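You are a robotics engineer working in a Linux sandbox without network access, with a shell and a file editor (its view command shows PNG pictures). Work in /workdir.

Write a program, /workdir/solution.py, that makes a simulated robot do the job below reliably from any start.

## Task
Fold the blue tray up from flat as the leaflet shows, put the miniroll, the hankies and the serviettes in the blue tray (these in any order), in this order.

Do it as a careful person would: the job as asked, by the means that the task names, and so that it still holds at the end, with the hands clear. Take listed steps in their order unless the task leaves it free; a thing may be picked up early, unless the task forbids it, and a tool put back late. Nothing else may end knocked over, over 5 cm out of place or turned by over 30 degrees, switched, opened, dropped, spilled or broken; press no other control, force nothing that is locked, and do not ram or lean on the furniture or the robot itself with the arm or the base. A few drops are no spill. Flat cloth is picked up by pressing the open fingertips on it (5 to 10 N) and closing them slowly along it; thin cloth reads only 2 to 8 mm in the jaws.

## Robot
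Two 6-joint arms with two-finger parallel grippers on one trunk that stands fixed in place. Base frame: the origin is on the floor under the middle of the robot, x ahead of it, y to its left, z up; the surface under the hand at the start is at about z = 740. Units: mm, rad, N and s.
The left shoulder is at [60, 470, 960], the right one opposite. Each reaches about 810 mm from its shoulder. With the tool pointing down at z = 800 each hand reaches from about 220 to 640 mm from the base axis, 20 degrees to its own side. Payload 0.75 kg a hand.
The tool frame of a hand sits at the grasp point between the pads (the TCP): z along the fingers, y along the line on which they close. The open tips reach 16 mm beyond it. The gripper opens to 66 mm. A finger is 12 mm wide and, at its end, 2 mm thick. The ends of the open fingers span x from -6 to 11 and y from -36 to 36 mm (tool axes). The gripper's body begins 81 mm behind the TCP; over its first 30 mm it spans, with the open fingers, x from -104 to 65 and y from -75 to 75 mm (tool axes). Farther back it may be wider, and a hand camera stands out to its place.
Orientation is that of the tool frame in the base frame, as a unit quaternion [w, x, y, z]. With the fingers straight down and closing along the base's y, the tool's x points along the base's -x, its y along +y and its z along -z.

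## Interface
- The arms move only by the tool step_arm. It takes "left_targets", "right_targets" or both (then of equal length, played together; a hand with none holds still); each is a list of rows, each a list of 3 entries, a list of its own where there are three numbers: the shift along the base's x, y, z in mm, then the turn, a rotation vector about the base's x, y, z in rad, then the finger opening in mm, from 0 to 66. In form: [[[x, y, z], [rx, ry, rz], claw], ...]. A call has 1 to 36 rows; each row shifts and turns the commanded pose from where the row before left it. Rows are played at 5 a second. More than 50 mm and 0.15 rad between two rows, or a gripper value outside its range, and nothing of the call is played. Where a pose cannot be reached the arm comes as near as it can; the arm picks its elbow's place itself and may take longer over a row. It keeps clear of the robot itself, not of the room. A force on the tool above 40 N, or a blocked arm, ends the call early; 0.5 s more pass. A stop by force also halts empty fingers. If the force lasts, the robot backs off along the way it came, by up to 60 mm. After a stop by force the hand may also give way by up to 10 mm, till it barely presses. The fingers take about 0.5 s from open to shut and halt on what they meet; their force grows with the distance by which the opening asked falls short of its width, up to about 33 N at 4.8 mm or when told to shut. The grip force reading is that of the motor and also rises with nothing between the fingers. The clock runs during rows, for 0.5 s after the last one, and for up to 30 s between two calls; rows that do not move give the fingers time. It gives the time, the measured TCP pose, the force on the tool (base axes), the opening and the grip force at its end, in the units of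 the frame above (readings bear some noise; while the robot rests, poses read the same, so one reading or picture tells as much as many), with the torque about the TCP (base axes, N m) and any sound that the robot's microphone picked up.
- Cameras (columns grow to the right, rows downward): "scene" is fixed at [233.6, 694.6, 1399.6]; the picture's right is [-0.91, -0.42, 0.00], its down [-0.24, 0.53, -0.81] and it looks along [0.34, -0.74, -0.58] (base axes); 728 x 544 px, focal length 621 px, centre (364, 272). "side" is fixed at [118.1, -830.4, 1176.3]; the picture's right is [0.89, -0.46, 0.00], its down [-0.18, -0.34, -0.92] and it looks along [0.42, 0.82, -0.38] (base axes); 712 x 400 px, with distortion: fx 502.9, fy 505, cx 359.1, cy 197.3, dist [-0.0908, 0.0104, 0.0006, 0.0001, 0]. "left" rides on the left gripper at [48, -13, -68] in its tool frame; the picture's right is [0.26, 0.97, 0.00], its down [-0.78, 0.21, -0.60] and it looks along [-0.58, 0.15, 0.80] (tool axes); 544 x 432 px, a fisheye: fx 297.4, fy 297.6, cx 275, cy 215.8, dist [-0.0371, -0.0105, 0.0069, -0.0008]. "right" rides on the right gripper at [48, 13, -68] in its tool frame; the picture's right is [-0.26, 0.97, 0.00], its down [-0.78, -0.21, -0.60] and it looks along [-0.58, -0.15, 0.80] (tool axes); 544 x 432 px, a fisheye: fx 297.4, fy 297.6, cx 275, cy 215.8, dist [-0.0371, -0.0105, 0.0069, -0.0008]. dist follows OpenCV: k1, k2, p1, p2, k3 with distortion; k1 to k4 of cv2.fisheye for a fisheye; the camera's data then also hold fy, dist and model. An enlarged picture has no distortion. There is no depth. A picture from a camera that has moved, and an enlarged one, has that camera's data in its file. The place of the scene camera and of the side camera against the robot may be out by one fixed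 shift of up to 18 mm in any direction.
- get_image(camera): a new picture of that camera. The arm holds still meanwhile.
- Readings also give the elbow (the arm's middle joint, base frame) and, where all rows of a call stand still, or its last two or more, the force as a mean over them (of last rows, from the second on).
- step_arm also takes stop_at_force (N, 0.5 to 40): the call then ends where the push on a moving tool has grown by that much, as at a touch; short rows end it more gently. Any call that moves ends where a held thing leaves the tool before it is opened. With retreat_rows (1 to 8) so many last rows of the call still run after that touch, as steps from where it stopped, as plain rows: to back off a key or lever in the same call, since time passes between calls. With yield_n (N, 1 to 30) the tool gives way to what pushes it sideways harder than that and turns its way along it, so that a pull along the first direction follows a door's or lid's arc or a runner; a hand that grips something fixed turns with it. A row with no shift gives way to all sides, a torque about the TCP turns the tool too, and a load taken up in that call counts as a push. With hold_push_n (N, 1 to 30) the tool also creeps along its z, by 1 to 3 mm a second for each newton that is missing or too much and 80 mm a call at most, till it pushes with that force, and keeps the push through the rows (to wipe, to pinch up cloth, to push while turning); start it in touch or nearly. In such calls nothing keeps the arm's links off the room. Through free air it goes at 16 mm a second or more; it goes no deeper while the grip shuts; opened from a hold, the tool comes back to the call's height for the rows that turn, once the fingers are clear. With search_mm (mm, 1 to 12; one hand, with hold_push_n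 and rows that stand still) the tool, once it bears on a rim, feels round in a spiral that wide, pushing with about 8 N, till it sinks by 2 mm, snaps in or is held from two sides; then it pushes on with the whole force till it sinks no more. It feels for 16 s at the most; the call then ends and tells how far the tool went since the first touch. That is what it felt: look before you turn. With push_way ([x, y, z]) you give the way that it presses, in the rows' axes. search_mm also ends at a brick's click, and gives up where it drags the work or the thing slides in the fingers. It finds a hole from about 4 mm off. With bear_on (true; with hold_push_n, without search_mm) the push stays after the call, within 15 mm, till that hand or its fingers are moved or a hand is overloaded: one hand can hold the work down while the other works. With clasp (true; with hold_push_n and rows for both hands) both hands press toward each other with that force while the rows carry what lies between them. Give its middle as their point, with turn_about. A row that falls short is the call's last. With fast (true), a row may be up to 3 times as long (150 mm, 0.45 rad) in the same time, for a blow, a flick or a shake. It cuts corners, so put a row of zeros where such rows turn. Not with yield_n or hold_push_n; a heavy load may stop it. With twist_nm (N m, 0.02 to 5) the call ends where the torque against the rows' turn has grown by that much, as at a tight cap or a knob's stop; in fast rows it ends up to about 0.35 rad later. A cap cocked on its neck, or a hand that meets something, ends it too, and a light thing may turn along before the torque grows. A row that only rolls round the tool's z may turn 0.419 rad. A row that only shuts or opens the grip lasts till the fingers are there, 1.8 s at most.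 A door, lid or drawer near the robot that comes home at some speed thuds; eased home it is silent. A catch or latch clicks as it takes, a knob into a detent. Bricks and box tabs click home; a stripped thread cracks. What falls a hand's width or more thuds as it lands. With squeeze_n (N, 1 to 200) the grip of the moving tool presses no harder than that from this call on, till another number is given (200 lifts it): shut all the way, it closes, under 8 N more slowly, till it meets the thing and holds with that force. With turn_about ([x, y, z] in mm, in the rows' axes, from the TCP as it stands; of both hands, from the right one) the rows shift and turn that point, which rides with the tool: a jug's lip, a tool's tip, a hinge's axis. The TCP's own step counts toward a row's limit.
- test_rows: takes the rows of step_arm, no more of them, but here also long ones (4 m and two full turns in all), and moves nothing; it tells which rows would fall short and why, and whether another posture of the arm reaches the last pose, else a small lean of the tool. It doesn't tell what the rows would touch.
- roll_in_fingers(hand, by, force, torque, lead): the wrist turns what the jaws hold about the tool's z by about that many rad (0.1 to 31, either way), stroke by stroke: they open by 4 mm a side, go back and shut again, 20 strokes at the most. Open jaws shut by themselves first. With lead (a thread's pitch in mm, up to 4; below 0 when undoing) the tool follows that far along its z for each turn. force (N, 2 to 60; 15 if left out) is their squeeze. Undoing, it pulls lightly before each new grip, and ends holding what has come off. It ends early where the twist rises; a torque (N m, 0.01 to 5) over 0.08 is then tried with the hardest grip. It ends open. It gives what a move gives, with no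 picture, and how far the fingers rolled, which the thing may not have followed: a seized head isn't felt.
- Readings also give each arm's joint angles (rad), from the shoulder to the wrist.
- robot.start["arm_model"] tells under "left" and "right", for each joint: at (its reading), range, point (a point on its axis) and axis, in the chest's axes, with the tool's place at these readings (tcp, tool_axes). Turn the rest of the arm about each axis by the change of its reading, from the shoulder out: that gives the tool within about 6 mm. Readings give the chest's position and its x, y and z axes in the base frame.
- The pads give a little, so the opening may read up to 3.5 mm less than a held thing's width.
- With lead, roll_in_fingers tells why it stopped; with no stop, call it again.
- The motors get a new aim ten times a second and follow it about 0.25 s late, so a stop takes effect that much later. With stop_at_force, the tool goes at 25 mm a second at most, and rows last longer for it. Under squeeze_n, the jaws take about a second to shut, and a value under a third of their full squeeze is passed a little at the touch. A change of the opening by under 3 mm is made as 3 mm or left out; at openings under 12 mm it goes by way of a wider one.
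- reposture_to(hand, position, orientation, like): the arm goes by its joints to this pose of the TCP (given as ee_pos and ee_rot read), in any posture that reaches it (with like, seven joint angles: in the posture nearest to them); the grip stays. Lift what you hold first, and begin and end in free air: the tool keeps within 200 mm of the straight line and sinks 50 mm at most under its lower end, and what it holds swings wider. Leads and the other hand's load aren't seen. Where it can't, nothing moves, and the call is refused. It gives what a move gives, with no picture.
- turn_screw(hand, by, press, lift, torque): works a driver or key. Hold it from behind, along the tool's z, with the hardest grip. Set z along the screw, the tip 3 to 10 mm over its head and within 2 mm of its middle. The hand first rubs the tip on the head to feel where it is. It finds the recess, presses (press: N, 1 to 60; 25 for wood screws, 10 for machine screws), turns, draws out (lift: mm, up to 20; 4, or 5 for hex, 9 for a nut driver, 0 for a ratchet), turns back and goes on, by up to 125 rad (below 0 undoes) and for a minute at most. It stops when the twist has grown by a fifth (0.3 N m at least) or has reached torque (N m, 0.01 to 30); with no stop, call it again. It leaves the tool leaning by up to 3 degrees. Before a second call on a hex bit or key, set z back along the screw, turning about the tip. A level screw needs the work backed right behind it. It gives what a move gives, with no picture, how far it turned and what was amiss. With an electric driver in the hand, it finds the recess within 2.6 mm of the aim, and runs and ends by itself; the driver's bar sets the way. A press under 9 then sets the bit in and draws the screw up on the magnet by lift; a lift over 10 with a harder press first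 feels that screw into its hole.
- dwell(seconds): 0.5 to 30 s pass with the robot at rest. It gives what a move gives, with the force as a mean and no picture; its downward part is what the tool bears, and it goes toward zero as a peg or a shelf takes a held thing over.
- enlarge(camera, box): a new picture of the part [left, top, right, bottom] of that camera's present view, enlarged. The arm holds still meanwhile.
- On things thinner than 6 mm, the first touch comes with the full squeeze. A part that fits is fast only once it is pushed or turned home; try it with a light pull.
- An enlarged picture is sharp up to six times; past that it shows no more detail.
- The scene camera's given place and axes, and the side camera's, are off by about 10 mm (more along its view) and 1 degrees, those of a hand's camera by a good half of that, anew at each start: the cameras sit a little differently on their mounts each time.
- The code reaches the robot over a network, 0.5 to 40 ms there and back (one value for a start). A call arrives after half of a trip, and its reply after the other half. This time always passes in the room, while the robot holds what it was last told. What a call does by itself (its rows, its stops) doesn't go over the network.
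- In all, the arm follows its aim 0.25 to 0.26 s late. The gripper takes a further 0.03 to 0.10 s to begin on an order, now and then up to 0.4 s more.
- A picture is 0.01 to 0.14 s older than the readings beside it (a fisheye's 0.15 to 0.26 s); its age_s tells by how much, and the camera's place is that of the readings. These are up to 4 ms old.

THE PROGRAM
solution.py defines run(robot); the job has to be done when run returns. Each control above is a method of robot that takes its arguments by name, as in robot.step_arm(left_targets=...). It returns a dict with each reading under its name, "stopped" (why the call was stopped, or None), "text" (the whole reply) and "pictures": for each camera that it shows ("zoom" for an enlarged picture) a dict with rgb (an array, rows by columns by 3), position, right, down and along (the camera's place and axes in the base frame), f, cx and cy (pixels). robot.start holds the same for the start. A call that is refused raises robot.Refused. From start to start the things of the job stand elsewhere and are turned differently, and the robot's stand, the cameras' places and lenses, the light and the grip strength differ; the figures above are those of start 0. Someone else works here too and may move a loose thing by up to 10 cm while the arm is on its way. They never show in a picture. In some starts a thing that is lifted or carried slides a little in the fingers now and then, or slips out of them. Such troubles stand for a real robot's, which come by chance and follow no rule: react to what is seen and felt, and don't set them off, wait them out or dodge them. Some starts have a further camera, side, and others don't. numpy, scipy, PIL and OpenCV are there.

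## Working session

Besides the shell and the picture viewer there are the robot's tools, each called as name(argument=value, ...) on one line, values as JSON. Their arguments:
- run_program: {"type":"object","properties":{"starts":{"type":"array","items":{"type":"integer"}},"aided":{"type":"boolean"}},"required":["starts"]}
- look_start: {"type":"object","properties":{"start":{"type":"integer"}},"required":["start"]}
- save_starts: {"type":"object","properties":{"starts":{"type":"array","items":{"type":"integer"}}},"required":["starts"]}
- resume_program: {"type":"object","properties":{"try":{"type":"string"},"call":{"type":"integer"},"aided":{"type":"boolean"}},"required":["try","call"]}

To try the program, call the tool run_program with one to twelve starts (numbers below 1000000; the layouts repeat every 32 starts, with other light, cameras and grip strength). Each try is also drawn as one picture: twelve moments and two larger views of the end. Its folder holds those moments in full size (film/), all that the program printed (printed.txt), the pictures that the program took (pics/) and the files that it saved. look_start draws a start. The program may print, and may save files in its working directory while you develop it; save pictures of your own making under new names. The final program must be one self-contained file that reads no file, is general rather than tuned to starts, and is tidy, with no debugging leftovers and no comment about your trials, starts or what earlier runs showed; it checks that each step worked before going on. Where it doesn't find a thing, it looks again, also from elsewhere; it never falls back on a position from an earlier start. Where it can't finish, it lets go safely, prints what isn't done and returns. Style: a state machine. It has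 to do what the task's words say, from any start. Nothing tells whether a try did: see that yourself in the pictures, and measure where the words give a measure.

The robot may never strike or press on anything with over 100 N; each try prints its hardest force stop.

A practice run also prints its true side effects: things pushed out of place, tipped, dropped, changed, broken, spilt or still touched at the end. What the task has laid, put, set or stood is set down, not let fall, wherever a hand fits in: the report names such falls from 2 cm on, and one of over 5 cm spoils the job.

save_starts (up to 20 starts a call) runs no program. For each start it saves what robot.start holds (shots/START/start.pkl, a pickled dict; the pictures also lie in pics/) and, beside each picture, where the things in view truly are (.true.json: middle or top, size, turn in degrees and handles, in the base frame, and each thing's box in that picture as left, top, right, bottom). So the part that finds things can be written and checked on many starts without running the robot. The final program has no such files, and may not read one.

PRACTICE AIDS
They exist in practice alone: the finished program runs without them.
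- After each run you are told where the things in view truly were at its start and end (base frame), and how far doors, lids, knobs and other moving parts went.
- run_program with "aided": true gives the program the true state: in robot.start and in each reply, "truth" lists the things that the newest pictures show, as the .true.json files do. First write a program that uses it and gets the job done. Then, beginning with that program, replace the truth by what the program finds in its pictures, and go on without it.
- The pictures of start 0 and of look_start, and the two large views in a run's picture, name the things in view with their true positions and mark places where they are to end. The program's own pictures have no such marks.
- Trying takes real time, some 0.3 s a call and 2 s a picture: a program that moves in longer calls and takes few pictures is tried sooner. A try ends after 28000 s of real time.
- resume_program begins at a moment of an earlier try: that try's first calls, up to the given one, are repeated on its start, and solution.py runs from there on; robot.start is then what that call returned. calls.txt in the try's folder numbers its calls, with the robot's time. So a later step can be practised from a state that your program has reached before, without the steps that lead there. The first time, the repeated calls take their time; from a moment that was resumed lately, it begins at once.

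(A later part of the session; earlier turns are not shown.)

```bash
cd /workdir; cat src/c_things.py src/d_steps.py
```

```text
# ---------------------------------------------------------------- things and table

class Thing:
    """A pack or the roll: x, y, yaw of its length, and its size as it now rests."""

    def __init__(self, name, colour, size, is_round=False):
        self.name, self.colour, self.is_round = name, colour, is_round
        a, b, c = size
        self.rests = [(a, b, c), (c, b, a)] if is_round else [(a, b, c), (a, c, b), (b, c, a)]
        self.size = size
        self.state = np.zeros(3)
        self.lift = 0.0
        self.known = False

    @property
    def upright(self):
        return self.size[2] > self.size[0]

    def at(self, along=0.0, height=0.0):
        return np.r_[self.state[:2], TABLE + height] + level(self.state[2]) * along

    def hull(self):
        if self.is_round:
            angles = np.arange(12) * np.pi / 6
            points = np.array([(np.cos(a), np.sin(a), end) for a in angles for end in (-1, 1)])
            points = points if self.upright else points[:, ::-1]
        else:
            points = np.array(list(itertools.product((-1, 1), repeat=3)))
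        return self.at(0, self.lift + self.size[2] / 2) + (points * self.size / 2) @ turn(Z * self.state[2]).T

    def discs(self):
        """Circles that cover it in plan, each as x, y, radius and height."""
        length, width, height = self.size
        offsets = np.linspace(-1, 1, 3) * (length - width) / 2
        return [(*self.at(along)[:2], width * (0.5 if self.is_round else 0.65), height) for along in offsets]

    def covered(self, picture, layers, grow=0):
        """How much (mm2) of each layer lies under its outline, grown by `grow` mm."""
        scale = picture.mm_per_pixel(self.at())
        points = self.hull()
        points += np.sign(points - points.mean(0)) * grow
        outline = cv2.convexHull(picture.project(points).astype(np.float32))[:, 0]
        low = np.clip(outline.min(0), 0, picture.shape[::-1]).astype(int)
        high = np.clip(outline.max(0) + 2, 0, picture.shape[::-1]).astype(int)
        if (high <= low).any() or (self.at() - picture.position) @ picture.axes[:, 2] < 40:
            return np.zeros(len(layers))
        mask = np.zeros((high - low)[::-1], np.uint8)
        cv2.fillConvexPoly(mask, np.rint((outline - low) * 16).astype(np.int32), 1, shift=4)
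        window = np.s_[low[1]:high[1], low[0]:high[0]]
        return np.array([np.count_nonzero(mask & layer[window]) for layer in layers]) * scale ** 2

    def overlap(self, pictures):
        return sum(self.covered(picture, (picture.paint[self.colour], picture.label, picture.wood, picture.blue))
                   @ (1, 0.5, -1, -0.4) for picture in pictures)

    def shown_in(self, picture):
        """Whether it fills its outline as it should, with the table or the tray round it."""
        layers = (picture.paint[self.colour], picture.label, picture.wood, picture.blue,
                  np.ones(picture.shape, bool))
        paint, label, wood, _, whole = inner = self.covered(picture, layers)
        stray, _, *ground, ring = self.covered(picture, layers, 10) - inner
        return (paint > 400 and paint + label > max(0.4 * whole, 1800) and wood < 0.3 * whole
                and stray < 0.15 * ring and sum(ground) > 0.45 * ring)

    def gone_from(self, pictures):
        """Whether bare table shows where it was."""
        wood, whole = sum(self.covered(picture, (picture.wood, np.ones(picture.shape, bool))) for picture in pictures)
        return wood > max(0.33 * whole, 1500)

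    def fit(self, pictures, spread):
        """Tries each way of resting near the present place, the present one favoured."""
        home, usual, found = self.state.copy(), self.size, []
        for self.size in self.rests:
            for yaw in rad([0, 60, 120]):
                self.state = home + [0, 0, yaw]
                climb(self.state, np.array([spread, spread, rad(40)]), lambda: self.overlap(pictures), 3)
                score = self.overlap(pictures)
                found.append((score + 0.2 * abs(score) * (self.size == usual), self.size, self.state))
        _, self.size, self.state = max(found, key=lambda entry: entry[0])
        climb(self.state, np.array([12, 12, rad(15)]), lambda: self.overlap(pictures), 4)

    def find_in_hand(self, picture, underside, way):
        """How far it sits off its place in the jaws: along the level `way`, and upward."""
        def score():
            self.state = np.r_[(underside + way * miss[0])[:2], np.arctan2(way[1], way[0])]
            self.lift = underside[2] - TABLE + miss[1]
            return self.overlap([picture]) / picture.mm_per_pixel(self.at()) ** 2

        miss = np.zeros(2)
        climb(miss, np.array([36, 15]), score, 5, loyalty=300)
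        self.lift = 0.0
        return miss

    def find(self, pictures, table):
        """Looks for it all over the table; where no picture shows it well, nothing changes."""
        size = self.size
        found = [(-np.inf, self.state, size)]
        votes = sum(picture.at(picture.paint[self.colour], picture.project(MAP + Z * 25), False)
                    for picture in pictures)
        votes = ndimage.gaussian_filter(1.0 * votes * table.within, 3.5)
        while votes.max() > 0.03 and len(found) < 4:
            self.state, self.size = np.r_[MAP.reshape(-1, 3)[votes.argmax(), :2], 0], size
            votes[np.linalg.norm(MAP - self.at(), axis=-1) < 110] = 0
            near = [picture for picture in pictures
                    if self.covered(picture, [picture.paint[self.colour]], 40)[0] > 300]
            self.fit(near, 50)
            shown = any(self.shown_in(picture) for picture in near)
            found.append((self.overlap(near) if shown else -np.inf, self.state, self.size))
        score, self.state, self.size = max(found, key=lambda entry: entry[0])
        return score > 0


class Table:
    """Where the pictures show the table's top: its front edge, and what stands on it."""

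    def __init__(self, pictures, tray):
        middle = np.array(MAP.shape[:2]) // 2
        plan = np.split(tray.rim(Z * 1e4)[0] - MAP[tuple(middle)], PANEL_STARTS)
        self.seen = footprint(plan, middle)[:len(MAP), :MAP.shape[1]] > 0
        solid = lambda mask: ndimage.binary_opening(ndimage.binary_closing(mask), iterations=4)
        fronts = []
        for picture in [picture for picture in pictures if not picture.glaring] or pictures:
            wood = picture.at(picture.wood, picture.project(MAP), False)
            self.seen |= wood
            band = solid(wood)[:, abs(MAP[0, :, 1]) < 450]
            if band.any():
                fronts.append((np.percentile(MAP[band.argmax(0), 0, 0][band.any(0)], 20), picture.position[0]))
        self.seen = solid(self.seen)
        # A camera before the edge takes the table's front face for its top.
        self.edge = np.percentile([front for front, eye in fronts if front < eye] or [min(fronts)[0]], 30) - CELL / 2
        self.within = (MAP[..., 0] > self.edge) & ndimage.binary_fill_holes(
            ndimage.binary_dilation(self.seen, iterations=5))

    def clutter(self, things):
        """Circles (x, y, radius, height) round the rim of whatever else stands on the table."""
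        for thing in things:
            if thing.known:
                self.seen |= np.linalg.norm(MAP - thing.at(), axis=-1) < 90
        blocked = ndimage.binary_opening(~self.seen & (MAP[..., 0] > self.edge + 40), iterations=3)
        rim = blocked & ~ndimage.binary_erosion(blocked, border_value=1)
        return [(x, y, 5, 200) for x, y in np.unique(np.round(MAP[rim][:, :2] / 20), axis=0) * 20]

    def free_spot(self, thing, others, trays, shoulder):
        """A bare spot within easy reach, far from the tray's places and near the thing."""
        away = lambda point: np.linalg.norm((MAP - point)[..., :2], axis=-1)
        room = np.min([ndimage.distance_transform_edt(self.seen) * CELL - 70, MAP[..., 0] - self.edge - 75,
                       540 - away(shoulder), away(shoulder) - 280, *(away(other.at()) - 135 for other in others)], 0)
        apart = np.min([away(tray.at(0, y, 0)) for tray in trays for y in (-200, 0, 200)], 0)
        score = 10 * np.minimum(room, 0) + np.minimum(apart, 240) - 0.2 * away(thing.at())
        return MAP.reshape(-1, 3)[score.argmax()]


# ---------------------------------------------------------------- steps, in the tray's axes

class Step:
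    """A piece of work at the tray.

    `legs` are (mm a row, waypoints) for the `point` of the working hand, `holds` the poses
    in which hands press on the card, and `pressed` further spots that need the table under them.
    """

    def __init__(self, kind, part=None, hand=None, legs=(), holds=None, point=FINGERTIP, pressed=()):
        self.kind, self.part, self.hand, self.legs, self.point = kind, part, hand, legs, point
        self.holds = holds or {}
        self.poses = [(hand, tip + R @ (FINGERTIP - point), R, jaws)
                      for _, path in legs for tip, R, jaws, *_ in path]
        self.poses += [(name, *pose) for name, pose in self.holds.items()]
        self.pressed = np.array([*pressed, *(tip for tip, _, _ in self.holds.values())]).reshape(-1, 3)


def hold(sy, x, y, lean, jaws):
    """The hand of side `sy` standing on flat card, leaning toward its own side."""
    tip = np.array([x, sy * y, CARD + 6 * np.sin(rad(lean))])
    return {HAND_AT[sy]: (tip, posture(-sy * Y, lean), jaws)}


def hold_inside(sy):
    return hold(sy, 0, 42, 22, 56)


def drag_step(tray, leans):
    holds = {}
    for sy, lean in leans.items():
        holds |= hold(sy, 0, 140, lean, 0) if tray["outer", sy] < 8 else hold_inside(sy)
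    return Step("drag", holds=holds)


def crease_step(hinge, sy):
    """One fingertip on the table at a flat flap's edge, the other on its crease; then a roll."""
    outward = PANELS[hinge][2]
    if hinge[0] == "wall":
        edge, upright = outward * WALL_EDGE + sy * 85 * Y, posture(hinge[1] * sy * Y)
    else:
        edge, upright = outward * INNER_EDGE, posture(-X)
    way = np.sign(upright[:, 1] @ outward)
    outer, inner = np.array([-4, way * 33, 16]), np.array([-4, -way * 33, 16])
    rolled = lambda angle: turn(np.cross(outward, Z) * rad(angle)) @ upright
    path = [(edge + 4 * outward, rolled(-4.5), 66)]
    path += [(edge - 66 * outward + rolled(angle) @ (outer - inner), rolled(angle), 66)
             for angle in range(0, 41, 10)]
    step = Step("crease", hinge, HAND_AT[sy], [(2, path)], hold(-sy, 0, 88, 24, 24), outer, [edge + 10 * outward])
    step.edge, step.outward, step.rolled, step.pivot = edge, outward, rolled, inner
    return step


def wall_step(sx, sy, start, top):
    """The outer finger hooks a creased long wall and sweeps it over to `top` degrees and back."""
    def waypoint(radius, angle, tilt=0, share=0.0, inward=0.0, down=0.0, off=0.0):
        along = np.array([sx * np.cos(rad(angle)), 0, np.sin(rad(angle))])
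        across = np.array([-sx * along[2], 0, sx * along[0]])
        tip = np.array([sx * WALL_HINGE, sy * 68, CARD / 2]) + along * radius - across * off
        push = across * share * (23.4 + 1.56 * angle) / radius - along * inward - Z * down
        return tip, posture(-sy * Y, 16, sx * sy * tilt), 66, push

    if start < 45:
        rim, R = waypoint(64, start, 10)[:2]
        rim[2] = max(rim[2] - 13.4, 2)
        low = deg(np.arcsin(rim[2] / 60))
        entry = (rim + sx * 8 * X, R, 66, NO_PUSH)
        hook = [(rim - sx * 5 * X, R, 66, NO_PUSH), (rim - sx * 5 * X, R, 66, waypoint(64, start, inward=2.5)[3]),
                waypoint(59, low + 10, 10, 0.6, 2.5), waypoint(56, max(35, low + 15), 10, 0.9, 2),
                waypoint(51, 50, 5, 1, 1)]
    else:
        entry = waypoint(50, start - 16)
        hook = [waypoint(50, start, off=3)]
    sweep = [waypoint(50, angle, 0, min(1, (angle - start) / 45), off=3)
             for angle in (65, 80, 95, 110, 125, 136) if angle > start + 8]
    over = [waypoint(52, top, 0, 1, down=0.3 * (top - 136), off=3)]
    back = [waypoint(52, angle, 0, share, off=3) for angle, share in ((135, 0.6), (115, 0.3), (100, 0.1), (85, 0))]
    legs = [(4, [entry]), (4, hook), (8, sweep), (3, over), (14, back + [waypoint(57, 72)])]
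    return Step("wall", ("wall", sx), HAND_AT[sy], legs, hold(-sy, -sx * 28, 60, 14, 24),
                np.array([0, -sx * sy * 33, 16]))


def ear_step(sx, sy, wall, start):
    """The jaws take an ear by its top edge and turn it in well past square, then back."""
    def waypoint(angle, jaws, lift=0, wall=89):
        up = np.array([sx * np.cos(rad(wall)), 0, np.sin(rad(wall))])
        away = sy * Y * np.cos(rad(angle)) + np.array([-sx * up[2], 0, sx * up[0]]) * np.sin(rad(angle))
        tip = np.array([sx * WALL_HINGE, sy * EAR_HINGE, CARD / 2]) + up * (46 + lift) + away * 36
        return tip, np.c_[sx * away, np.cross(-up, sx * away), -up], jaws, NO_PUSH

    first = max(start, -12)
    seen = waypoint(start, 44, wall=wall)[0], *waypoint(first, 44)[1:]
    legs = [(12, [seen]), (12, [waypoint(first, 44), waypoint(first, 0)]),
            (12, [waypoint(angle, 0) for angle in np.linspace(first, 166, int((166 - first) / 8) + 2)]),
            (12, [waypoint(angle, 0) for angle in np.linspace(158, 90, 10)]
             + [waypoint(90, 24), waypoint(90, 24), waypoint(90, 24, 35)])]
    return Step("ear", ("ear", sx, sy), HAND_AT[sy], legs, hold_inside(-sy))


def end_step(sy, outer, top, inner):
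    """Raises an end flap, bends its top over the ears and brings the inner wall down inside.

    The flap's present angles tell where the work begins.
    """
    def flap(outer, top, inner, along, off):
        """Place (Y, z) off the inner wall's under face, and the way that pushes it over."""
        a, b, c = (np.array([np.cos(angle), np.sin(angle)]) for angle in rad(np.cumsum([outer, top, inner])))
        over = np.array([-c[1], c[0]])
        return (np.array([END_HINGE, CARD / 2]) + (TOP_HINGE - END_HINGE) * a + (INNER_HINGE - TOP_HINGE) * b
                + along * c - off * over), over

    def waypoint(finger, place, tilt, jaws=66, push=(0, 0)):
        """`finger` is 1 for the outer fingertip, -1 for the inner one, 0 for their middle."""
        y, z = place + finger * jaws / 2 * np.array([-np.cos(rad(tilt)), np.sin(rad(tilt))])
        return np.array([0, sy * y, z]), posture(-X, 0, -sy * tilt), jaws, np.array([0, sy * push[0], push[1]])

    def on_flap(finger, angles, along, tilt, force=0, off=2.5, jaws=66):
        place, over = flap(*angles, along, off)
        return waypoint(finger, place, tilt, jaws, force * over)

    def on_outer(angle, along=57, jaws=66):
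        way = np.array([np.cos(rad(angle)), np.sin(rad(angle))])
        return waypoint(1, (END_HINGE, CARD / 2) + along * way + 2 * way[::-1] * [1, -1], min(90 - angle, 45), jaws)

    pad = 14 * np.array([np.sin(rad(17)), np.cos(rad(17))])
    rim = flap(outer, top, inner, 62, 3)[0]
    root = on_flap(1, (40, 0, 17), 15, 18, off=14)
    lift = [
        (5, [waypoint(1, (rim[0] + 11, max(rim[1] - 14, 3)), 12)]),
        (5, [waypoint(1, (rim[0] - 1, max(rim[1] - 14, 3)), 12)]
         + [waypoint(1, flap(*angles, 62, 3)[0] - pad, 12) for angles in ((2, 6, 20), (6, 9, 25), (15, 11, 31))
            if flap(*angles, 62, 3)[0][1] > rim[1]]),
        (12, [on_flap(1, (angle, 11, 31 + angle / 13), 48, 12) for angle in (22, 35, 50, 65, 78, 90)]),
        (16, [on_flap(1, angles, 48, tilt) for *angles, tilt in
              ((75, 6, 28, 14), (60, 3, 22, 16), (45, 0, 17, 18), (38, 0, 14, 18))] + [root])]
    bend = [
        (8, [on_flap(1, angles, 15, tilt, force) for *angles, tilt, force in
             ((48, 1, 18, 18, 0), (62, 3, 20, 14, 1), (76, 5, 23, 10, 1), (90, 10, 28, 6, 3))]),
        (3, [on_flap(1, (90, 30, 32), 15, 5, 4), on_flap(1, (90, 50, 35), 15, 4, 4)]),
        (3, [on_flap(1, (90, 70, 38), 15, 2, 4), on_flap(1, (90, 88, 42), 15, 0, 4)]),
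        (12, [on_flap(1, (88, 70, 35), 15, 0), on_flap(1, (70, 62, 30), 18, 0, off=12), waypoint(1, (112, 120), 0)])]
    bring = [
        (16, [waypoint(-1, (132, 120), 0), on_flap(-1, (48, 52, 26), 46, 0, off=12)]),
        (8, [on_flap(-1, angles, 46, 0, force) for *angles, force in
             ((50, 54, 27, 0), (65, 58, 31, 1), (80, 64, 35, 1), (90, 72, 40, 1))])]
    tuck = [
        (6, [on_flap(-1, (90, 80, 45), 45, 0, 1, jaws=56), on_flap(-1, (90, 85, 55), 45, 0, 1, jaws=44)]),
        (4, [on_flap(-1, (90, 85, 70), 46, 0, 1, jaws=34), waypoint(0, (98, 12), 0, 32, (0, -1))])]
    if outer < 22:
        legs = lift + bend + bring
    elif top < 30:
        legs = [(12, [waypoint(1, (max(rim[0], 180) + 16, 50), 18)]), (10, [root])] + bend + bring
    elif top + inner < 85:
        legs = [(12, [waypoint(-1, (max(rim[0], 120) + 14, 120), 0)])] + bring
    else:
        first = min(outer, 85) - 12
        legs = [(10, [on_outer(first, 80)] + [on_outer(angle) for angle in np.linspace(first, 90, 5)]
                 + [on_outer(90, jaws=56)])]
    return Step("end", ("inner", sy), HAND_AT[sy], legs + tuck, hold_inside(-sy))


def pack_step(thing, sy, slots):
    """Stands for setting a thing down at these places along the tray."""
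    back = unit(sy * Y - X) if thing.upright else -X
    path = [(np.array([0, y, grip_height(thing) + CARD]), posture(back, -12), 60) for y in slots]
    return Step("pack", thing.name, HAND_AT[sy], [(2, path)])


def grip_height(thing):
    """Height of the fingertips above a held thing's underside."""
    return thing.size[2] * 0.36 if thing.is_round and not thing.upright else max(thing.size[2] - 18, 8)


# ---------------------------------------------------------------- where the tray should lie

STANCES = np.array(list(itertools.product(range(290, 541, 10), range(-170, 171, 10), rad(range(-50, 51, 5)))))
STAND_FRONT, STAND_TOP = 192, 105
LOW, TALL, HALF = 50, 112, 62


def hand_points(jaws):
    """Points on the fingers, the rail and the cameras, from the fingertips in tool axes."""
    fingers = [(x * min(6 + 0.3 * up, 27), y * (jaws / 2 + 2 + min(0.27 * up, 25)), -up)
               for up in range(0, 97, 16) for x in (-1, 1) for y in (-1, 0, 1)]
    boxes = (((-20, 20), 77, (-96, -119)), ((45, 65), 25, (-94, -116)), ((-120, -95, -70), 45, (-118, -158)))
    return np.array(fingers + [point for xs, half, zs in boxes
                               for point in itertools.product(xs, np.linspace(-half, half, 5), zs)])


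def placed(points, poses):
    """x and y in the base frame of points in the tray's axes, a row for each pose."""
    x, y, yaw = poses.T[..., None]
    return (x + np.cos(yaw) * points[:, 0] - np.sin(yaw) * points[:, 1],
            y + np.sin(yaw) * points[:, 0] + np.cos(yaw) * points[:, 1])


class Room:
    """Tells how much room (mm) a step has with the tray at some poses."""

    def __init__(self, tray, table, things):
        self.tray, self.edge, self.things = tray, table.edge, things
        self.clutter = np.array([disc for disc in table.clutter(things) if abs(disc[1]) < 560] + [(0, 0, 0, 0)])
        self.plan = footprint(np.split(tray.moved([0, 0, 0]).rim(Z * 1e4)[0], PANEL_STARTS), HALF)

    @staticmethod
    def reach(step, poses):
        """Room to the arms' full stretch and to the ends of the wrists' roll."""
        room = np.full(len(poses), np.inf)
        for hand, tip, R, _ in step.poses:
            wrist = tip - R[:, 2] * WRIST_TO_TIP
            x, y = (along[:, 0] - origin for along, origin in zip(placed(wrist[None], poses), SHOULDER[hand]))
            z = TABLE + wrist[2] - SHOULDER[hand][2]
            span, pan = np.sqrt(x * x + y * y + z * z), np.arctan2(y, x) - poses[:, 2]
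            droop = np.arccos(np.minimum(span / (UPPER_ARM + FOREARM), 1)) - np.arcsin(z / span)
            forearm = np.c_[np.cos(pan), np.sin(pan), -np.tan(droop)] @ R
            roll = abs(np.arctan2(forearm[:, 1], -forearm[:, 0]))
            room = np.min([room, REACH - span, 100 * (WRIST_ROLL - roll)], 0)
        return room

    def sweep(self, step):
        """The hands' points, and maps of the distance from them and the card, for low and tall things."""
        cloud = np.concatenate([tip + hand_points(jaws) @ R.T for _, tip, R, jaws in step.poses])
        maps = []
        for height in (LOW, TALL):
            mask = self.plan.copy()
            mask[tuple(np.rint(cloud[cloud[:, 2] < height, :2] / CELL + HALF).astype(int).T)] = 1
            maps.append(ndimage.distance_transform_edt(mask == 0) * CELL)
        return cloud, np.array(maps)

    @staticmethod
    def gap(maps, discs, poses):
        discs = np.asarray(discs)
        x, y, yaw = poses.T[..., None]
        x, y = discs[:, 0] - x, discs[:, 1] - y
        i, j = (np.clip(np.rint(along / CELL) + HALF, 0, 2 * HALF).astype(int)
                for along in (np.cos(yaw) * x + np.sin(yaw) * y, np.cos(yaw) * y - np.sin(yaw) * x))
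        return (maps[1 * (discs[:, 3] > LOW - 10), i, j] - discs[:, 2]).min(1) - 5

    def judge(self, step, poses):
        """Rows of room: the first as to all that is fixed, then one for each loose thing."""
        cloud, maps = self.sweep(step)
        low = cv2.convexHull(cloud[cloud[:, 2] < STAND_TOP, :2].astype(np.float32))[:, 0]
        corners = PANELS["base"][3] * (1 if step.kind == "pack" else 0.7)
        fixed = [self.reach(step, poses), self.gap(maps, self.clutter, poses),
                 placed(low, poses)[0].min(1) - STAND_FRONT,
                 placed(np.r_[step.pressed[:, :2], corners], poses)[0].min(1) - self.edge - 6]
        return np.array([np.min(fixed, 0)] + [self.gap(maps, thing.discs(), poses) for thing in self.things])

    def here(self, step):
        return self.judge(step, self.tray.state[None, :3])[:, 0]

    def drag(self):
        """The hands' poses for dragging, leaning no more than their reach asks."""
        leans = {}
        for sy in (-1, 1):
            for leans[sy] in (12, 22, 32):
                if self.reach(drag_step(self.tray, {sy: leans[sy]}), self.tray.state[None, :3])[0] > 5:
                    break
        return drag_step(self.tray, leans)

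    def choose(self, phases):
        """The best pose for the steps to come, its room, and the things that are in its way.

        A phase lists jobs that may be done in any order; a job lists steps of which one will do.
        """
        now, drag = self.tray.state[:3], self.drag()
        maps = self.sweep(drag)[1]
        way = self.judge(drag, STANCES)
        for part in (0, 0.35, 0.7):
            poses = now + part * (STANCES - now)
            gaps = [self.gap(maps, discs, poses) for discs in [self.clutter] + [t.discs() for t in self.things]]
            gaps[0] += 1000 * (part == 0)
            way = np.minimum(way, np.array(gaps) + 10)
        judged = [[np.array([self.judge(step, STANCES) for step in job]) for job in phase] for phase in phases]
        best = None
        for cleared in itertools.product((False, True), repeat=len(self.things)):
            rows = np.flatnonzero([True, *np.logical_not(cleared)])
            rooms = [np.array([job[:, rows].min(1).max(0) for job in phase]) for phase in judged]
            first = np.minimum(rooms[0].max(0), way[rows].min(0))
            score = 30 * np.minimum(first, 8) - 200 * sum(cleared)
            score -= 0.05 * np.linalg.norm((STANCES - now) * [1, 1, 150], axis=1)
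            open_on = np.ones(len(STANCES))
            for room in rooms:
                score += open_on * (8 * (room > 8) + 0.25 * np.clip(room, 0, 25)).sum(0)
                open_on *= (room > 5).all(0)
            index = score.argmax()
            if best is None or score[index] > best[0]:
                best = score[index], STANCES[index], first[index], list(itertools.compress(self.things, cleared))
        return best[1:]
```

```bash
cd /workdir; cat src/e_hands.py
```

```text
# ---------------------------------------------------------------- hand skills

SAFE = 135.0
LANDING = (12, 7, 4.5, 2, -0.5, -3)


class Hands:
    """What the hands can do, given where the tray is believed to be."""

    def __init__(self, robot, tray):
        self.body = Body(robot)
        self.arms, self.go, self.tray = self.body.arms, self.body.go, tray
        self.pressing = {}

    def based(self, tip, R, jaws, push=NO_PUSH):
        """A waypoint in the tray's axes, in the base frame."""
        return self.tray.at(*tip), self.tray.axes @ R, jaws, self.tray.axes @ push

    def follow(self, step, legs, **options):
        self.arms[step.hand].work_with(step.point)
        for speed, path in legs:
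            self.go({step.hand: [self.based(*waypoint) for waypoint in path]}, speed, 0.145, **options)

    def rise(self, hands):
        """Eases off whatever the hands press on and lifts them straight up."""
        paths = {}
        for hand in hands:
            arm = self.arms[hand]
            arm.work_with(FINGERTIP)
            if arm.tip[2] < TABLE + SAFE - 1:
                here = arm.tip + arm.lag() * [0.7, 0.7, 0] if hand in self.pressing else arm.tip
                paths[hand] = [(here, None, None, NO_PUSH), (here + Z * 14,),
                               (arm.reachable(np.r_[here[:2], TABLE + SAFE], arm.R),)]
            self.pressing.pop(hand, None)
        if paths:
            self.go(paths, rest=1)

    def travel(self, goals):
        """Takes the hands over everything to above their goals (fingertips, axes, jaws)."""
        self.rise(goals)
        self.go({hand: [(self.arms[hand].reachable(np.r_[tip[:2], max(tip[2], TABLE + SAFE)], R), R, jaws)]
                 for hand, (tip, R, jaws, *_) in goals.items()}, 40, rest=2, free=True)

    def press(self, holds, force):
        """Lands the hands on the card and leaves them pressing."""
        poses = {hand: self.based(*pose) for hand, pose in holds.items()}
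        self.go({hand: [(np.r_[tip[:2], self.arms[hand].tip[2] - 10], R), (tip + Z * 26,)]
                 for hand, (tip, R, *_) in poses.items()}, free=True)
        self.go({hand: [(tip + Z * height,) for height in LANDING] + [(tip - Z * 5, None, None, -Z * force)]
                 for hand, (tip, *_) in poses.items()})
        self.pressing |= {hand: pose[0] for hand, pose in holds.items()}

    def descend(self, step):
        """Brings the working hand down to just above the step's first waypoint."""
        arm = self.arms[step.hand]
        arm.work_with(step.point)
        tip, R, jaws, _ = self.based(*step.legs[0][1][0])
        self.go({step.hand: [(np.r_[tip[:2], max(arm.tip[2] - 10, tip[2] + 25)], R, jaws), (tip + Z * 25,)]},
                free=True)
        self.go({step.hand: [(tip + Z * 8,)]}, 9, free=True)

    def drag(self, holds, goal, force):
        """Slides the tray to `goal` under the fingertips and notes where they got it.

        The hand with the longer way presses harder, so that the other one does not pin the card.
        """
        change = goal - self.tray.state[:3]
        count = int((norm(change[:2]) + 140 * abs(change[2])) / 7) + 1
        stages = [self.tray.moved(goal - change * part / count) for part in range(count)][::-1]
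        ways = {hand: stages[-1].at(*tip) - self.tray.at(*tip) for hand, (tip, *_) in holds.items()}
        push = lambda way: (0.6 * unit(way) - Z) * force * (0.45 + 0.55 * norm(way) / max(*map(norm, ways.values()), 1))
        paths = {}
        for hand, (tip, R, _) in holds.items():
            spot = np.r_[tip[:2], self.arms[hand].where()[2] - TABLE - 1]
            paths[hand] = ([(self.tray.at(*spot), None, None, push(ways[hand]))]
                           + [(tray.at(*spot), tray.axes @ R) for tray in stages])
        self.go(paths)
        left, right = (self.arms[hand].where() for hand in SIDE)
        self.tray.state[2] = np.arctan2((right - left)[0], (left - right)[1])
        middle = self.tray.at(*np.mean([tip for tip, *_ in holds.values()], 0))
        self.tray.state[:2] += ((left + right) / 2 - middle)[:2]

    def crease(self, step, gap, squeeze, force):
        """Pinches a flat flap between its edge and its crease and rolls it up to break the crease.

        The outer fingertip lands beside the edge; the hand rolls until the inner one bears the load.
        """
        arm = self.arms[step.hand]
        inward = -self.tray.axes @ step.outward
        spot = self.tray.at(*step.edge) - gap * inward
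        rolled = lambda angle: self.tray.axes @ step.rolled(angle)
        move = lambda *waypoint, **options: self.go({step.hand: [waypoint]}, **options)

        move(spot + Z * 5, speed=3, free=True)
        arm.work_with((step.point + step.pivot) / 2)
        self.go({step.hand: [(arm.tip - Z * 7,), (None, None, None, -Z * force)]}, 2.4)
        angle = -4.5
        for number in range(9):
            torque = arm.torque @ np.cross(Z, inward)
            if number and torque < -0.15:
                break
            angle += np.clip(0.3 + torque, 0.3, 0.8)
            move(None, rolled(angle))

        move(None, None, 45, squeeze_n=squeeze)
        arm.work_with(step.pivot)
        for angle, rate, share in ((angle + 1, 0.01, 1), (20, 0.08, 1), (40, 0.08, 0.65)):
            force -= max(norm(arm.force) - 27, 0) / 2
            if arm.width > 50:
                move(None, rolled(angle), None, 2 * inward - Z * force * share, rate=rate)
        move(None, None, 66, NO_PUSH, squeeze_n=200)
        self.go({step.hand: [(arm.tip + Z * 20,), (arm.tip + Z * 60, rolled(0))]}, 14)

    def raise_wall(self, step):
        """Holds the wall overfolded for a while, so that it springs back to upright."""
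        self.follow(step, step.legs[:-1])
        self.body.dwell(8)
        self.follow(step, step.legs[-1:])

    def fold_ear(self, step):
        """Tells whether the ear stayed in the jaws."""
        self.follow(step, step.legs[:-1])
        self.body.dwell(4)
        held = 0.5 < self.arms[step.hand].width < 9
        self.follow(step, step.legs[-1:])
        return held

    def close_end(self, step):
        """Pinches the end's two walls together, slides down them and tells whether the tabs clicked.

        Where the tabs catch on the floor, rocking the hand lifts the inner wall over it.
        """
        arm, clicks, sy = self.arms[step.hand], self.body.clicks, step.part[1]
        astride = lambda height, tilt=0, jaws=0, push=NO_PUSH: self.based(
            np.array([0, sy * 104, height]), posture(-X, 0, -sy * tilt), jaws, push)
        move = lambda *path, **options: self.go({step.hand: path}, **options)

        self.follow(step, step.legs)
        for height in (12, 24):
            if self.body.clicks > clicks:
                break
            if height > 12:
                move(astride(height, jaws=arm.jaws), speed=4)
            move(astride(height), speed=3, rest=1)
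            for _ in range(4):
                if arm.width > 11:
                    move(astride(height, 6), astride(height), rate=0.04)
            for squeeze, depth in ((12, 0), (4, 0), (4, 4), (8, height - 4)):
                if self.body.clicks < clicks + 2:
                    move(astride(height - depth, push=-Z * min(depth, 4)), speed=2, rest=1 + (depth == 0),
                         squeeze_n=squeeze)
            move((None, None, None, NO_PUSH), rest=1, squeeze_n=3)
            move((None, None, max(arm.width + 7, 15)), rest=1, squeeze_n=200)
        move((None, None, 24), (None, None, 36))
        return self.body.clicks > clicks

    def take(self, hand, tip, R, width):
        """Closes on a thing from above and tells whether something of its width is held."""
        arm = self.arms[hand]
        self.go({hand: [(arm.reachable(tip - R[:, 2] * 45, R, REACH + 10), R)]}, 30, free=True)
        self.go({hand: [(tip,)]}, 10)
        if arm.lag()[2] > 9:
            return False
        self.go({hand: [(None, None, 0), (None,), (None,)]}, squeeze_n=15)
        self.body.carrying = abs(arm.width - width + 2) < 7
        return self.body.carrying

    def carry(self, hand, path, speed, **options):
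        """Moves a held thing; a grip that has closed on nothing counts as a jolt."""
        arm = self.arms[hand]
        width = arm.width
        self.go({hand: path}, speed, 0.1, **options)
        if arm.width < width - 12:
            raise Jolt("the thing slipped out")

    def let_go(self, hand, gap=8):
        arm = self.arms[hand]
        self.body.carrying = False
        self.go({hand: [(None, None, min(max(arm.width + gap, 14), 66), NO_PUSH), (None,)]}, squeeze_n=200)

    def pull(self, hand, tip, R, shift):
        """Slides a thing along the table with the closed fingertips on its top."""
        arm = self.arms[hand]
        self.go({hand: [(arm.reachable(tip + Z * 26, R, REACH + 10), R, 0)]}, 30, free=True)
        self.go({hand: [(tip + Z * height,) for height in LANDING] + [(tip - Z * 6, None, None, -Z * 3)]})
        self.pressing[hand] = tip
        self.go({hand: [(arm.tip + shift,)]}, 8)
        self.rise([hand])
```

```bash
cd /workdir; cat src/f_job.py
```

```text
# ---------------------------------------------------------------- the job

# Per hand, about the blank: distance to its side, height, azimuth, lean and tilt.
CALIBRATION_VIEWS = ((170, 200, 90, 0, 0), (190, 140, 110, 15, 20), (170, 150, 180, -15, -25),
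                     (190, 150, 180, 15, 10), (170, 170, -135, 25, 0), (165, 150, -90, 30, 15),
                     (160, 135, -90, 10, -15))
# Per hand, over its side of the table: x, distance to its side, height, lean and tilt.
SURVEY_VIEWS = ((280, 330, 280, 0, 0), (420, 430, 260, 0, -15), (380, 230, 240, 10, 0), (260, 470, 250, 25, 10))
FLOOR_END, OVER_RIM = 100.0, 82.0


class GiveUp(Exception):
    """The job cannot be finished."""


class Job:
    """The state machine: each state is a method that returns the next one."""

    def __init__(self, robot):
        self.robot = robot
        self.tray = Tray()
        self.hands = Hands(robot, self.tray)
        self.arms = self.hands.arms
        self.cameras = {"scene": Camera(), **{hand: Camera(arm) for hand, arm in self.arms.items()}}
        self.pictures = [Picture(robot.start["pictures"][name], camera) for name, camera in self.cameras.items()]
        self.things = [Thing("hankies", "green", (105, 50, 26)), Thing("serviettes", "orange", (100, 52, 36)),
                       Thing("miniroll", "purple", (52, 52, 98), is_round=True)]
        self.table = self.step = self.goal = self.thing = self.grip = None
        self.outcomes = [{}]
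        self.done, self.packed = set(), []
        self.tries = collections.Counter()

    def run(self):
        state = self.survey
        while state:
            try:
                state = self.enter(state)
            except (GiveUp, self.robot.Refused) as reason:
                return self.abandon(reason)

    def enter(self, state):
        try:
            return state()
        except Jolt:
            self.count("recovering from a jolt or a slip", 14)
            return self.recover

    def count(self, what, limit):
        """Numbers the attempts at something, from 0, and gives up past the limit."""
        self.tries[what] += 1
        if self.tries[what] > limit:
            raise GiveUp(f"too many attempts at {what}")
        return self.tries[what] - 1

    # ------------------------------------------------------------ looking

    def photograph(self, names=("scene", *SIDE)):
        return [Picture(self.robot.get_image(camera=name)["pictures"][name], self.cameras[name]) for name in names]

    def empty_hands(self):
        return [hand for hand in SIDE if not (self.hands.body.carrying and hand == self.grip[0])]

    def view_table(self, number):
        x, y, z, lean, tilt = SURVEY_VIEWS[number % len(SURVEY_VIEWS)]
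        self.hands.travel({hand: (np.array([x, SIDE[hand] * y, TABLE + z]), posture(-X, lean, SIDE[hand] * tilt), 66)
                           for hand in self.empty_hands()})
        return self.photograph()

    def watch_pose(self, hand):
        """Beside the tray, out of the other hand's way, with the tray in view."""
        return self.hands.based((-60, SIDE[hand] * 215, 170), posture(-X, 0, -SIDE[hand] * 25), 66)

    def stand_back(self):
        self.hands.travel({hand: self.watch_pose(hand) for hand in self.empty_hands()})

    def view_tray(self):
        self.stand_back()
        return self.photograph()

    def locate(self, pictures, outcomes, loose):
        """Fits each outcome (new angles of some creases) and keeps the best, the first one favoured."""
        before, found = self.tray.state.copy(), []
        changed = np.array([any(hinge in outcome for outcome in outcomes) for hinge in HINGES])
        for outcome in outcomes:
            self.tray.state[:] = before
            for hinge, angle in outcome.items():
                self.tray[hinge] = angle
            if loose > 10:
                climb(self.tray.state, np.r_[loose, loose, loose / 200, np.zeros(len(HINGES))],
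                      lambda: self.tray.overlap(pictures), 3, loyalty=150)
            doubt = np.r_[8, 8, 0.05, rad(np.where(changed, 8, 0.7))]
            Fit(self.tray, self.tray.state.copy(), doubt, pictures).run((14, 8, 4, 3))
            found.append((self.tray.overlap(pictures) + 500 * (not found), self.tray.state.copy()))
        self.tray.state[:] = max(found, key=lambda entry: entry[0])[1]
        good, bad = self.tray.agreement(pictures)
        if good > 20 and bad < 0.3 * good:
            return True
        self.tray.state[:] = before
        return False

    def locate_anew(self, pictures, outcomes):
        """Looks for the tray all over the table."""
        before = self.tray.state.copy()
        find_tray(self.tray, pictures)
        if self.locate(pictures, outcomes, 30) and self.tray.agreement(pictures)[0] > 45:
            return True
        self.tray.state[:] = before
        return False

    def look(self, outcomes=({},), loose=0):
        """Updates the tray and the things from new pictures; looks from elsewhere if they don't fit."""
        self.pictures = self.photograph()
        for number in range(len(SURVEY_VIEWS) + 1):
            if self.locate(self.pictures, outcomes, loose) or self.locate_anew(self.pictures, outcomes):
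                break
            self.pictures, loose = self.view_table(number - 1) if number else self.view_tray(), 60
        else:
            raise GiveUp("the tray is not to be made out")
        for thing in self.loose_things():
            held = self.hands.body.carrying and thing is self.thing
            if not held and (not thing.known or thing.gone_from(self.pictures)):
                thing.known = thing.find(self.pictures, self.table)

    def survey(self):
        """Finds the blank and, from its known outline, the errors of the arms and cameras."""
        number = self.count("finding the blank", 4)
        pictures = self.pictures + self.view_table(number)
        self.pictures = []
        find_tray(self.tray, pictures)
        fit = lambda reaches: Fit(self.tray, self.tray.state.copy(), np.r_[40, 40, 0.2, np.full(len(HINGES), 1e-4)],
                                  pictures, calibrating=True).run(reaches)
        fit((40, 30, 20, 12, 6))
        if self.tray.agreement(pictures)[0] < 60:
            return self.survey
        for y, z, azimuth, lean, tilt in CALIBRATION_VIEWS:
            paths = {}
            for hand, side in SIDE.items():
                R = posture(level(rad(side * azimuth)), lean, side * tilt)
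                tip = self.tray.at(0, 0, z) + [-25, side * y, 0] + R[:, 2] * [100, 100, 0]
                paths[hand] = [(self.arms[hand].reachable(tip, R, 555), R)]
            self.hands.go(paths, rest=2)
            pictures += self.photograph(SIDE)
        fit((20, 12, 6, 3, 3))
        good, bad = self.tray.agreement(pictures)
        if bad > 0.06 * good:
            return self.survey
        self.table = Table(pictures, self.tray)
        for thing in self.things:
            thing.known = thing.find(pictures[:6], self.table)
        return self.decide

    def search(self):
        """Looks round the table for things that are not where they were."""
        missing = [thing for thing in self.things if not thing.known]
        pictures = self.view_table(self.count("finding the " + missing[0].name, 10))
        for thing in missing:
            thing.known = thing.find(pictures, self.table)
        return self.decide

    # ------------------------------------------------------------ deciding

    def loose_things(self):
        return [thing for thing in self.things if thing not in self.packed]

    def phases(self):
        """What is left to do, in the leaflet's order, after breaking the creases of the flat flaps."""
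        tray, both = self.tray, (-1, 1)
        overfold = lambda sx: min(147 + 3 * self.tries["top", sx], 159)
        packing = Step("pack")
        for thing in self.loose_things():
            packing.poses += pack_step(thing, SIDE[self.hand_for(thing)],
                                       (60,) if thing.is_round else (-50, 22)).poses
        phases = [[[crease_step(("wall", sx), sy) for sy in both] for sx in both]
                  + [[crease_step(("inner", sy), sy)] for sy in both],
                  [[wall_step(sx, sy, max(tray["wall", sx], 8), overfold(sx)) for sy in both] for sx in both],
                  [[ear_step(sx, sy, max(tray["wall", sx], 80), min(tray["ear", sx, sy], 80))]
                   for sy in both for sx in both],
                  [[end_step(sy, tray["outer", sy], tray["top", sy], tray["inner", sy])] for sy in both],
                  [[packing]] if packing.poses else []]
        phases = [[job for job in phase if (job[0].kind, job[0].part) not in self.done] for phase in phases]
        return [phase for phase in phases if phase]

    def decide(self):
        """Takes the next step that has room where the tray lies; else makes room."""
        if not all(thing.known for thing in self.things):
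            return self.search
        phases = self.phases()
        if not phases:
            return self.finish
        last, dragged = self.step and self.step.hand, self.step and self.step.kind == "drag"
        room = Room(self.tray, self.table, self.loose_things() if len(phases) > 1 else [])
        steps = [step for job in phases[0] for step in job]
        self.step = max(steps, key=lambda step: min(room.here(step).min(), 0) + 0.01 * (step.hand == last))
        if room.here(self.step).min() < (-6 if dragged else 0) and not self.packed:
            self.goal, gain, in_the_way = room.choose(phases)
            if in_the_way:
                self.thing = in_the_way[0]
                return self.fetch
            if gain > room.here(self.step).min() + 3:
                self.step = room.drag()
        if self.step.kind == "pack":
            self.goal = None
            self.thing = min(self.loose_things(), key=lambda thing: (
                thing.is_round, not self.in_tray(thing), norm(thing.at() - SHOULDER[self.hand_for(thing)])))
            return self.fetch
        return self.approach

    # ------------------------------------------------------------ folding

    def approach(self):
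        """Brings the hands over their places, looks once more and holds the card down."""
        step, hands = self.step, self.hands
        self.outcomes = [{}]
        holds = {hand: pose for hand, pose in step.holds.items()
                 if step.kind == "drag" or not np.array_equal(hands.pressing.get(hand), pose[0])}
        goals = {hand: hands.based(*pose) for hand, pose in holds.items()}
        if step.hand:
            goals[step.hand] = hands.based(*step.poses[0][1:])
        hands.travel(goals)
        if holds:
            scene = lambda: np.r_[self.tray.at(0, 240, 0), self.tray.at(0, -240, 0),
                                  *(thing.at() for thing in self.things)]
            before = scene()
            self.look()
            if abs(scene() - before).max() > 15 or not all(thing.known for thing in self.things):
                self.count("reaching things that move", 12)
                return self.decide
            if any(norm(self.arms[hand].tip[:2] - tip[:2]) > 80 for hand, (tip, *_) in goals.items()):
                hands.travel(goals)
            hands.press(holds, 2 if step.kind == "drag" else 8)
        if step.hand:
            hands.descend(step)
        return {"drag": self.drag, "crease": self.crease, "wall": self.raise_wall,
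                "ear": self.fold_ear, "end": self.close_end}[step.kind]

    def drag(self):
        self.count("sliding the tray", 16)
        try:
            self.hands.drag(self.step.holds, self.goal, 5.5 * 0.75 ** min(self.tries["stiff"], 3))
        except Jolt:
            self.tries["stiff"] += 1
            raise
        self.hands.rise(SIDE)
        self.look(loose=25)
        return self.decide

    def crease(self):
        hinge = self.step.part
        number = self.count(f"creasing {hinge}", 8)
        self.outcomes = [{hinge: 10}]
        squeeze, force = (14, 12) if hinge[0] == "wall" else (12, 10)
        self.hands.crease(self.step, (2.5, 4.5, 1, 6.5)[number % 4], squeeze, force)
        return self.check

    def raise_wall(self):
        hinge = self.step.part
        self.count(f"raising {hinge}", 7)
        ears = [("ear", hinge[1], sy) for sy in (-1, 1)]
        self.outcomes = [{hinge: wall, **{ear: min(splay, self.tray[ear]) for ear in ears}}
                         for wall, splay in ((90, -25), (75, -5), (50, 0), (28, 0), (8, 0))]
        self.hands.raise_wall(self.step)
        return self.check

    def fold_ear(self):
        hinge = self.step.part
        self.count(f"folding {hinge}", 5)
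        self.outcomes = [{hinge: angle} for angle in (40, self.tray[hinge], 90)]
        if self.hands.fold_ear(self.step):
            self.outcomes.reverse()
        return self.check

    def close_end(self):
        sy = self.step.part[1]
        self.count(f"closing end {sy}", 6)
        self.outcomes = [dict(zip((("outer", sy), ("top", sy), ("inner", sy)), angles))
                         for angles in ((55, 55, 55), (49, 50, 17), (43, 0, 17), (0, 0, 10), (90, 82, 98))]
        if self.hands.close_end(self.step):
            self.outcomes.reverse()
        else:
            self.stand_back()
        return self.check

    def check(self):
        self.hands.rise([self.step.hand])
        self.look(self.outcomes, 0 if self.hands.pressing else 60)
        return self.judge

    def judge(self):
        """Tells from the angles seen whether the step worked; one that fell short stays on the list."""
        step, tray = self.step, self.tray
        self.outcomes = [{}]
        angle, sy = tray[step.part], step.part[-1]
        worked = {"crease": angle > 10, "wall": angle > 84, "ear": angle > 68,
                  "end": angle > 80 and tray["outer", sy] > 80}[step.kind]
        if worked:
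            self.done.add((step.kind, step.part))
        elif step.kind == "wall" and angle > 60:
            self.tries["top", step.part[1]] += 1
        elif step.kind == "wall" and angle < 20 or step.kind == "end" and tray["outer", sy] < 10 and angle < 7:
            self.done.discard(("crease", step.part))
        if worked and step.kind == "end":
            for hinge in HINGES:
                if hinge[0] == "wall" or hinge[-1] == sy:
                    tray[hinge] = {"top": 82, "inner": 98}.get(hinge[0], 89.5)
        return self.decide

    # ------------------------------------------------------------ packing

    def hand_for(self, thing):
        if self.in_tray(thing):
            return "left" if thing.is_round else "right"
        return min(SIDE, key=lambda hand: norm(thing.at() - SHOULDER[hand]))

    def in_tray(self, thing):
        return bool((abs(self.tray.local(thing.at())[:2]) < (WALL_HINGE, FLOOR_END)).all())

    def grasp(self, thing, hand):
        """Fingertips, level way of the hand's back and its lean for a thing; whether that is in reach."""
        back = unit((SHOULDER[hand] - thing.at()) * [1, 1, 0])
        free_to_turn = thing.is_round and thing.upright
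        if not free_to_turn:
            back = level(thing.state[2]) * np.copysign(1, level(thing.state[2]) @ back)
        for lean in (12, 22, 32, 42) if free_to_turn else (12, 22):
            tip = thing.at(0, grip_height(thing) + CARD * self.in_tray(thing)) - back * 9 * np.tan(rad(lean))
            if self.arms[hand].stretch(tip, posture(back, -lean)) < REACH:
                return tip, back, lean, True
        return tip, back, lean, False

    def fetch(self):
        """Looks at the thing from close by and picks it up, or first pulls it into reach."""
        thing, hands = self.thing, self.hands
        self.count("picking up the " + thing.name, 12)
        self.outcomes = [{}]
        hand = self.hand_for(thing)
        tip, back, lean, _ = self.grasp(thing, hand)
        R, before = posture(back, -lean), thing.at()
        hands.travel({hand: (tip - R[:, 2] * 125, R, 66), OTHER[hand]: self.watch_pose(OTHER[hand])})
        thing.known = thing.find(self.photograph([hand, "scene"]), self.table)
        if not thing.known or norm(thing.at() - before) > 25:
            return self.decide
        tip, back, lean, in_reach = self.grasp(thing, hand)
        if not in_reach:
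            return self.pull
        if norm(back - unit(R[:, 0] * [1, 1, 0])) > 0.4:
            return self.decide
        hands.go({hand: [(None, None, min(thing.size[1] + (10 if self.in_tray(thing) else 16), 66))]})
        if not hands.take(hand, tip, posture(back, -lean), thing.size[1]):
            return self.recover
        self.grip = hand, tip, back, lean
        return self.set_aside if self.goal is not None else self.set_in_tray

    def pull(self):
        thing = self.thing
        hand = self.hand_for(thing)
        way = (SHOULDER[hand] - thing.at()) * [1, 1, 0]
        for lean in (25, 35, 45):
            tip, R = thing.at(0, thing.size[2] + 6 * np.sin(rad(lean))), posture(unit(way), -lean)
            if self.arms[hand].stretch(tip, R) < REACH:
                break
        if thing.upright or self.arms[hand].stretch(tip, R) > REACH + 20:
            raise GiveUp(f"the {thing.name} lie out of reach")
        shift = unit(way) * (norm(way) - REACH + 25)
        self.hands.travel({hand: (tip, R, 0)})
        self.hands.pull(hand, tip, R, shift)
        thing.state[:2] += shift[:2]
        return self.fetch

    def set_aside(self):
        """Puts the held thing where the folding will not reach it."""
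        thing, (hand, *_) = self.thing, self.grip
        arm = self.arms[hand]
        spot = self.table.free_spot(thing, [other for other in self.things if other is not thing],
                                    [self.tray, self.tray.moved(self.goal)], SHOULDER[hand])
        start, goal = arm.tip, arm.tip + spot - thing.at()
        self.hands.carry(hand, [(start + Z * 46,), (goal + Z * 46,), (goal + Z * 10,)], 20)
        self.hands.carry(hand, [(goal - Z * 2,)], 3)
        self.hands.let_go(hand, 14)
        thing.state[:2] = spot[:2]
        self.hands.rise([hand])
        self.look()
        return self.decide

    def slot(self, thing):
        """Where along the tray to lower a thing, and where to slide it before letting go."""
        filled = max([self.tray.local(other.hull())[:, 1].max() for other in self.packed], default=-FLOOR_END)
        half = thing.size[1] / 2
        if thing.is_round:
            return (min((filled + FLOOR_END) / 2, FLOOR_END - half - (6 if thing.upright else 17)),) * 2
        if not self.packed:
            return (half + 24 - FLOOR_END,) * 2
        snug = sum(other.size[1] for other in self.packed) + 26 + half - FLOOR_END
        return min(filled + 21 + half, FLOOR_END - 22 - half), snug

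    def set_in_tray(self):
        """Carries the held thing low to the tray, looks, lifts it over the wall and sets it down."""
        thing, hands, tray = self.thing, self.hands, self.tray
        hand, _, _, lean = self.grip
        arm, height, setback = self.arms[hand], grip_height(thing), 9 * np.tan(rad(lean))

        def pose(y, above):
            way = unit((SHOULDER[hand] - tray.at(0, y, 0)) * [1, 1, 0])
            way = way if thing.is_round and thing.upright else -tray.axes[:, 0]
            return tray.at(0, y, CARD + height + above) - way * setback, posture(way, -lean)

        start = np.r_[arm.tip[:2], TABLE + height + (OVER_RIM if self.in_tray(thing) else 45)]
        line = np.linspace(start, np.r_[pose(0, 0)[0][:2], start[2]], 60)
        outside = np.linalg.norm(np.maximum(abs(tray.local(line)[:, :2]) - (WALL_HINGE, END_HINGE), 0), axis=1) > 85
        hands.carry(hand, [(arm.reachable(start, arm.R, REACH + 10),)], 12, rest=not outside.any())
        if outside.any():
            hands.carry(hand, [(line[outside][-1], pose(0, 0)[1])], 25, rest=1)
        self.look()
        way = unit(arm.axes()[:, 0] * [1, 1, 0])
        picture = next(picture for picture in self.pictures if picture.arm is arm)
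        along, up = thing.find_in_hand(picture, arm.where() + way * setback - Z * height, way)
        setback, sunk = setback + along, max(-up, 0)

        lower_at, leave_at = self.slot(thing)
        over = pose(lower_at, OVER_RIM + sunk)
        hands.carry(hand, [(np.r_[arm.tip[:2], over[0][2]],), over], 22, free=True)
        hands.carry(hand, [pose(lower_at, 10 + sunk), pose(lower_at, 4 + sunk)], 12)
        if arm.lag()[2] > 14:
            self.count("lowering the " + thing.name, 4)
            hands.carry(hand, [over], 15)
            thing.state[:2] = arm.tip[:2]
            return self.set_in_tray
        hands.carry(hand, [pose(leave_at, 3 + sunk), pose(leave_at, -2)], 4)
        hands.let_go(hand)
        thing.state[:] = *tray.at(0, leave_at, 0)[:2], tray.state[2]
        return self.check_packed

    def recount(self):
        """A packed thing that is seen outside the tray has to be packed again."""
        self.packed = [thing for thing in self.packed
                       if not thing.find(self.pictures, self.table) or self.in_tray(thing)]

    def check_packed(self):
        """A thing counts as packed when it is seen in the tray, leaving room for the others."""
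        thing, hand = self.thing, self.grip[0]
        self.hands.rise([hand])
        self.hands.travel({hand: self.hands.based((-25, SIDE[hand] * 25, 160), posture(-X, 0), 66)})
        self.look()
        self.recount()
        thing.known = thing.find(self.pictures, self.table)
        filled = self.tray.local(thing.hull())[:, 1].max()
        needed = sum(other.size[1] + 6 for other in self.loose_things() if other is not thing)
        if thing.known and self.in_tray(thing) and (thing.is_round or filled + needed < FLOOR_END):
            self.packed.append(thing)
        return self.decide

    # ------------------------------------------------------------ ending

    def open_hands(self):
        """Puts back what is still held, opens both hands a little and lifts them."""
        carrying, self.hands.body.carrying = self.hands.body.carrying, False
        if carrying and self.arms[self.grip[0]].width > 20:
            hand, tip, back, lean = self.grip
            arm, R, over = self.arms[hand], posture(back, -lean), tip + Z * OVER_RIM
            self.hands.go({hand: [(np.r_[arm.tip[:2], over[2]],), (arm.reachable(over, R, REACH + 10), R),
                                  (tip + Z * 14,)]}, 15)
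            self.hands.go({hand: [(tip,)]}, 3)
        self.hands.go({hand: [(None, None, min(max(arm.width + 10, 14), 66), NO_PUSH), (None,)]
                       for hand, arm in self.arms.items()}, squeeze_n=200)
        self.hands.rise(SIDE)

    def recover(self):
        """After a jolt, a slip or a missed grip: lets go, rises and takes stock."""
        self.open_hands()
        if self.table is None:
            return self.survey
        if self.thing and self.thing not in self.packed:
            self.thing.known = False
        self.stand_back()
        self.look(self.outcomes, loose=60)
        return self.judge if self.outcomes[0] else self.decide

    def finish(self):
        """With the hands clear, makes sure that all three things are in the tray."""
        self.stand_back()
        self.look()
        self.recount()
        if self.loose_things():
            return self.decide
        print("The tray is folded; the miniroll, the hankies and the serviettes are in it.")

    def abandon(self, reason):
        try:
            self.open_hands()
        except (Jolt, self.robot.Refused):
            print("The hands could not be moved clear.")
        folded = all(("end", ("inner", sy)) in self.done for sy in (-1, 1))
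        left = ["folding the tray"] * (not folded) + ["packing the " + thing.name for thing in self.loose_things()]
        print(f"Stopped: {reason}. Not done: {', '.join(left)}.")


def run(robot):
    Job(robot).run()
```

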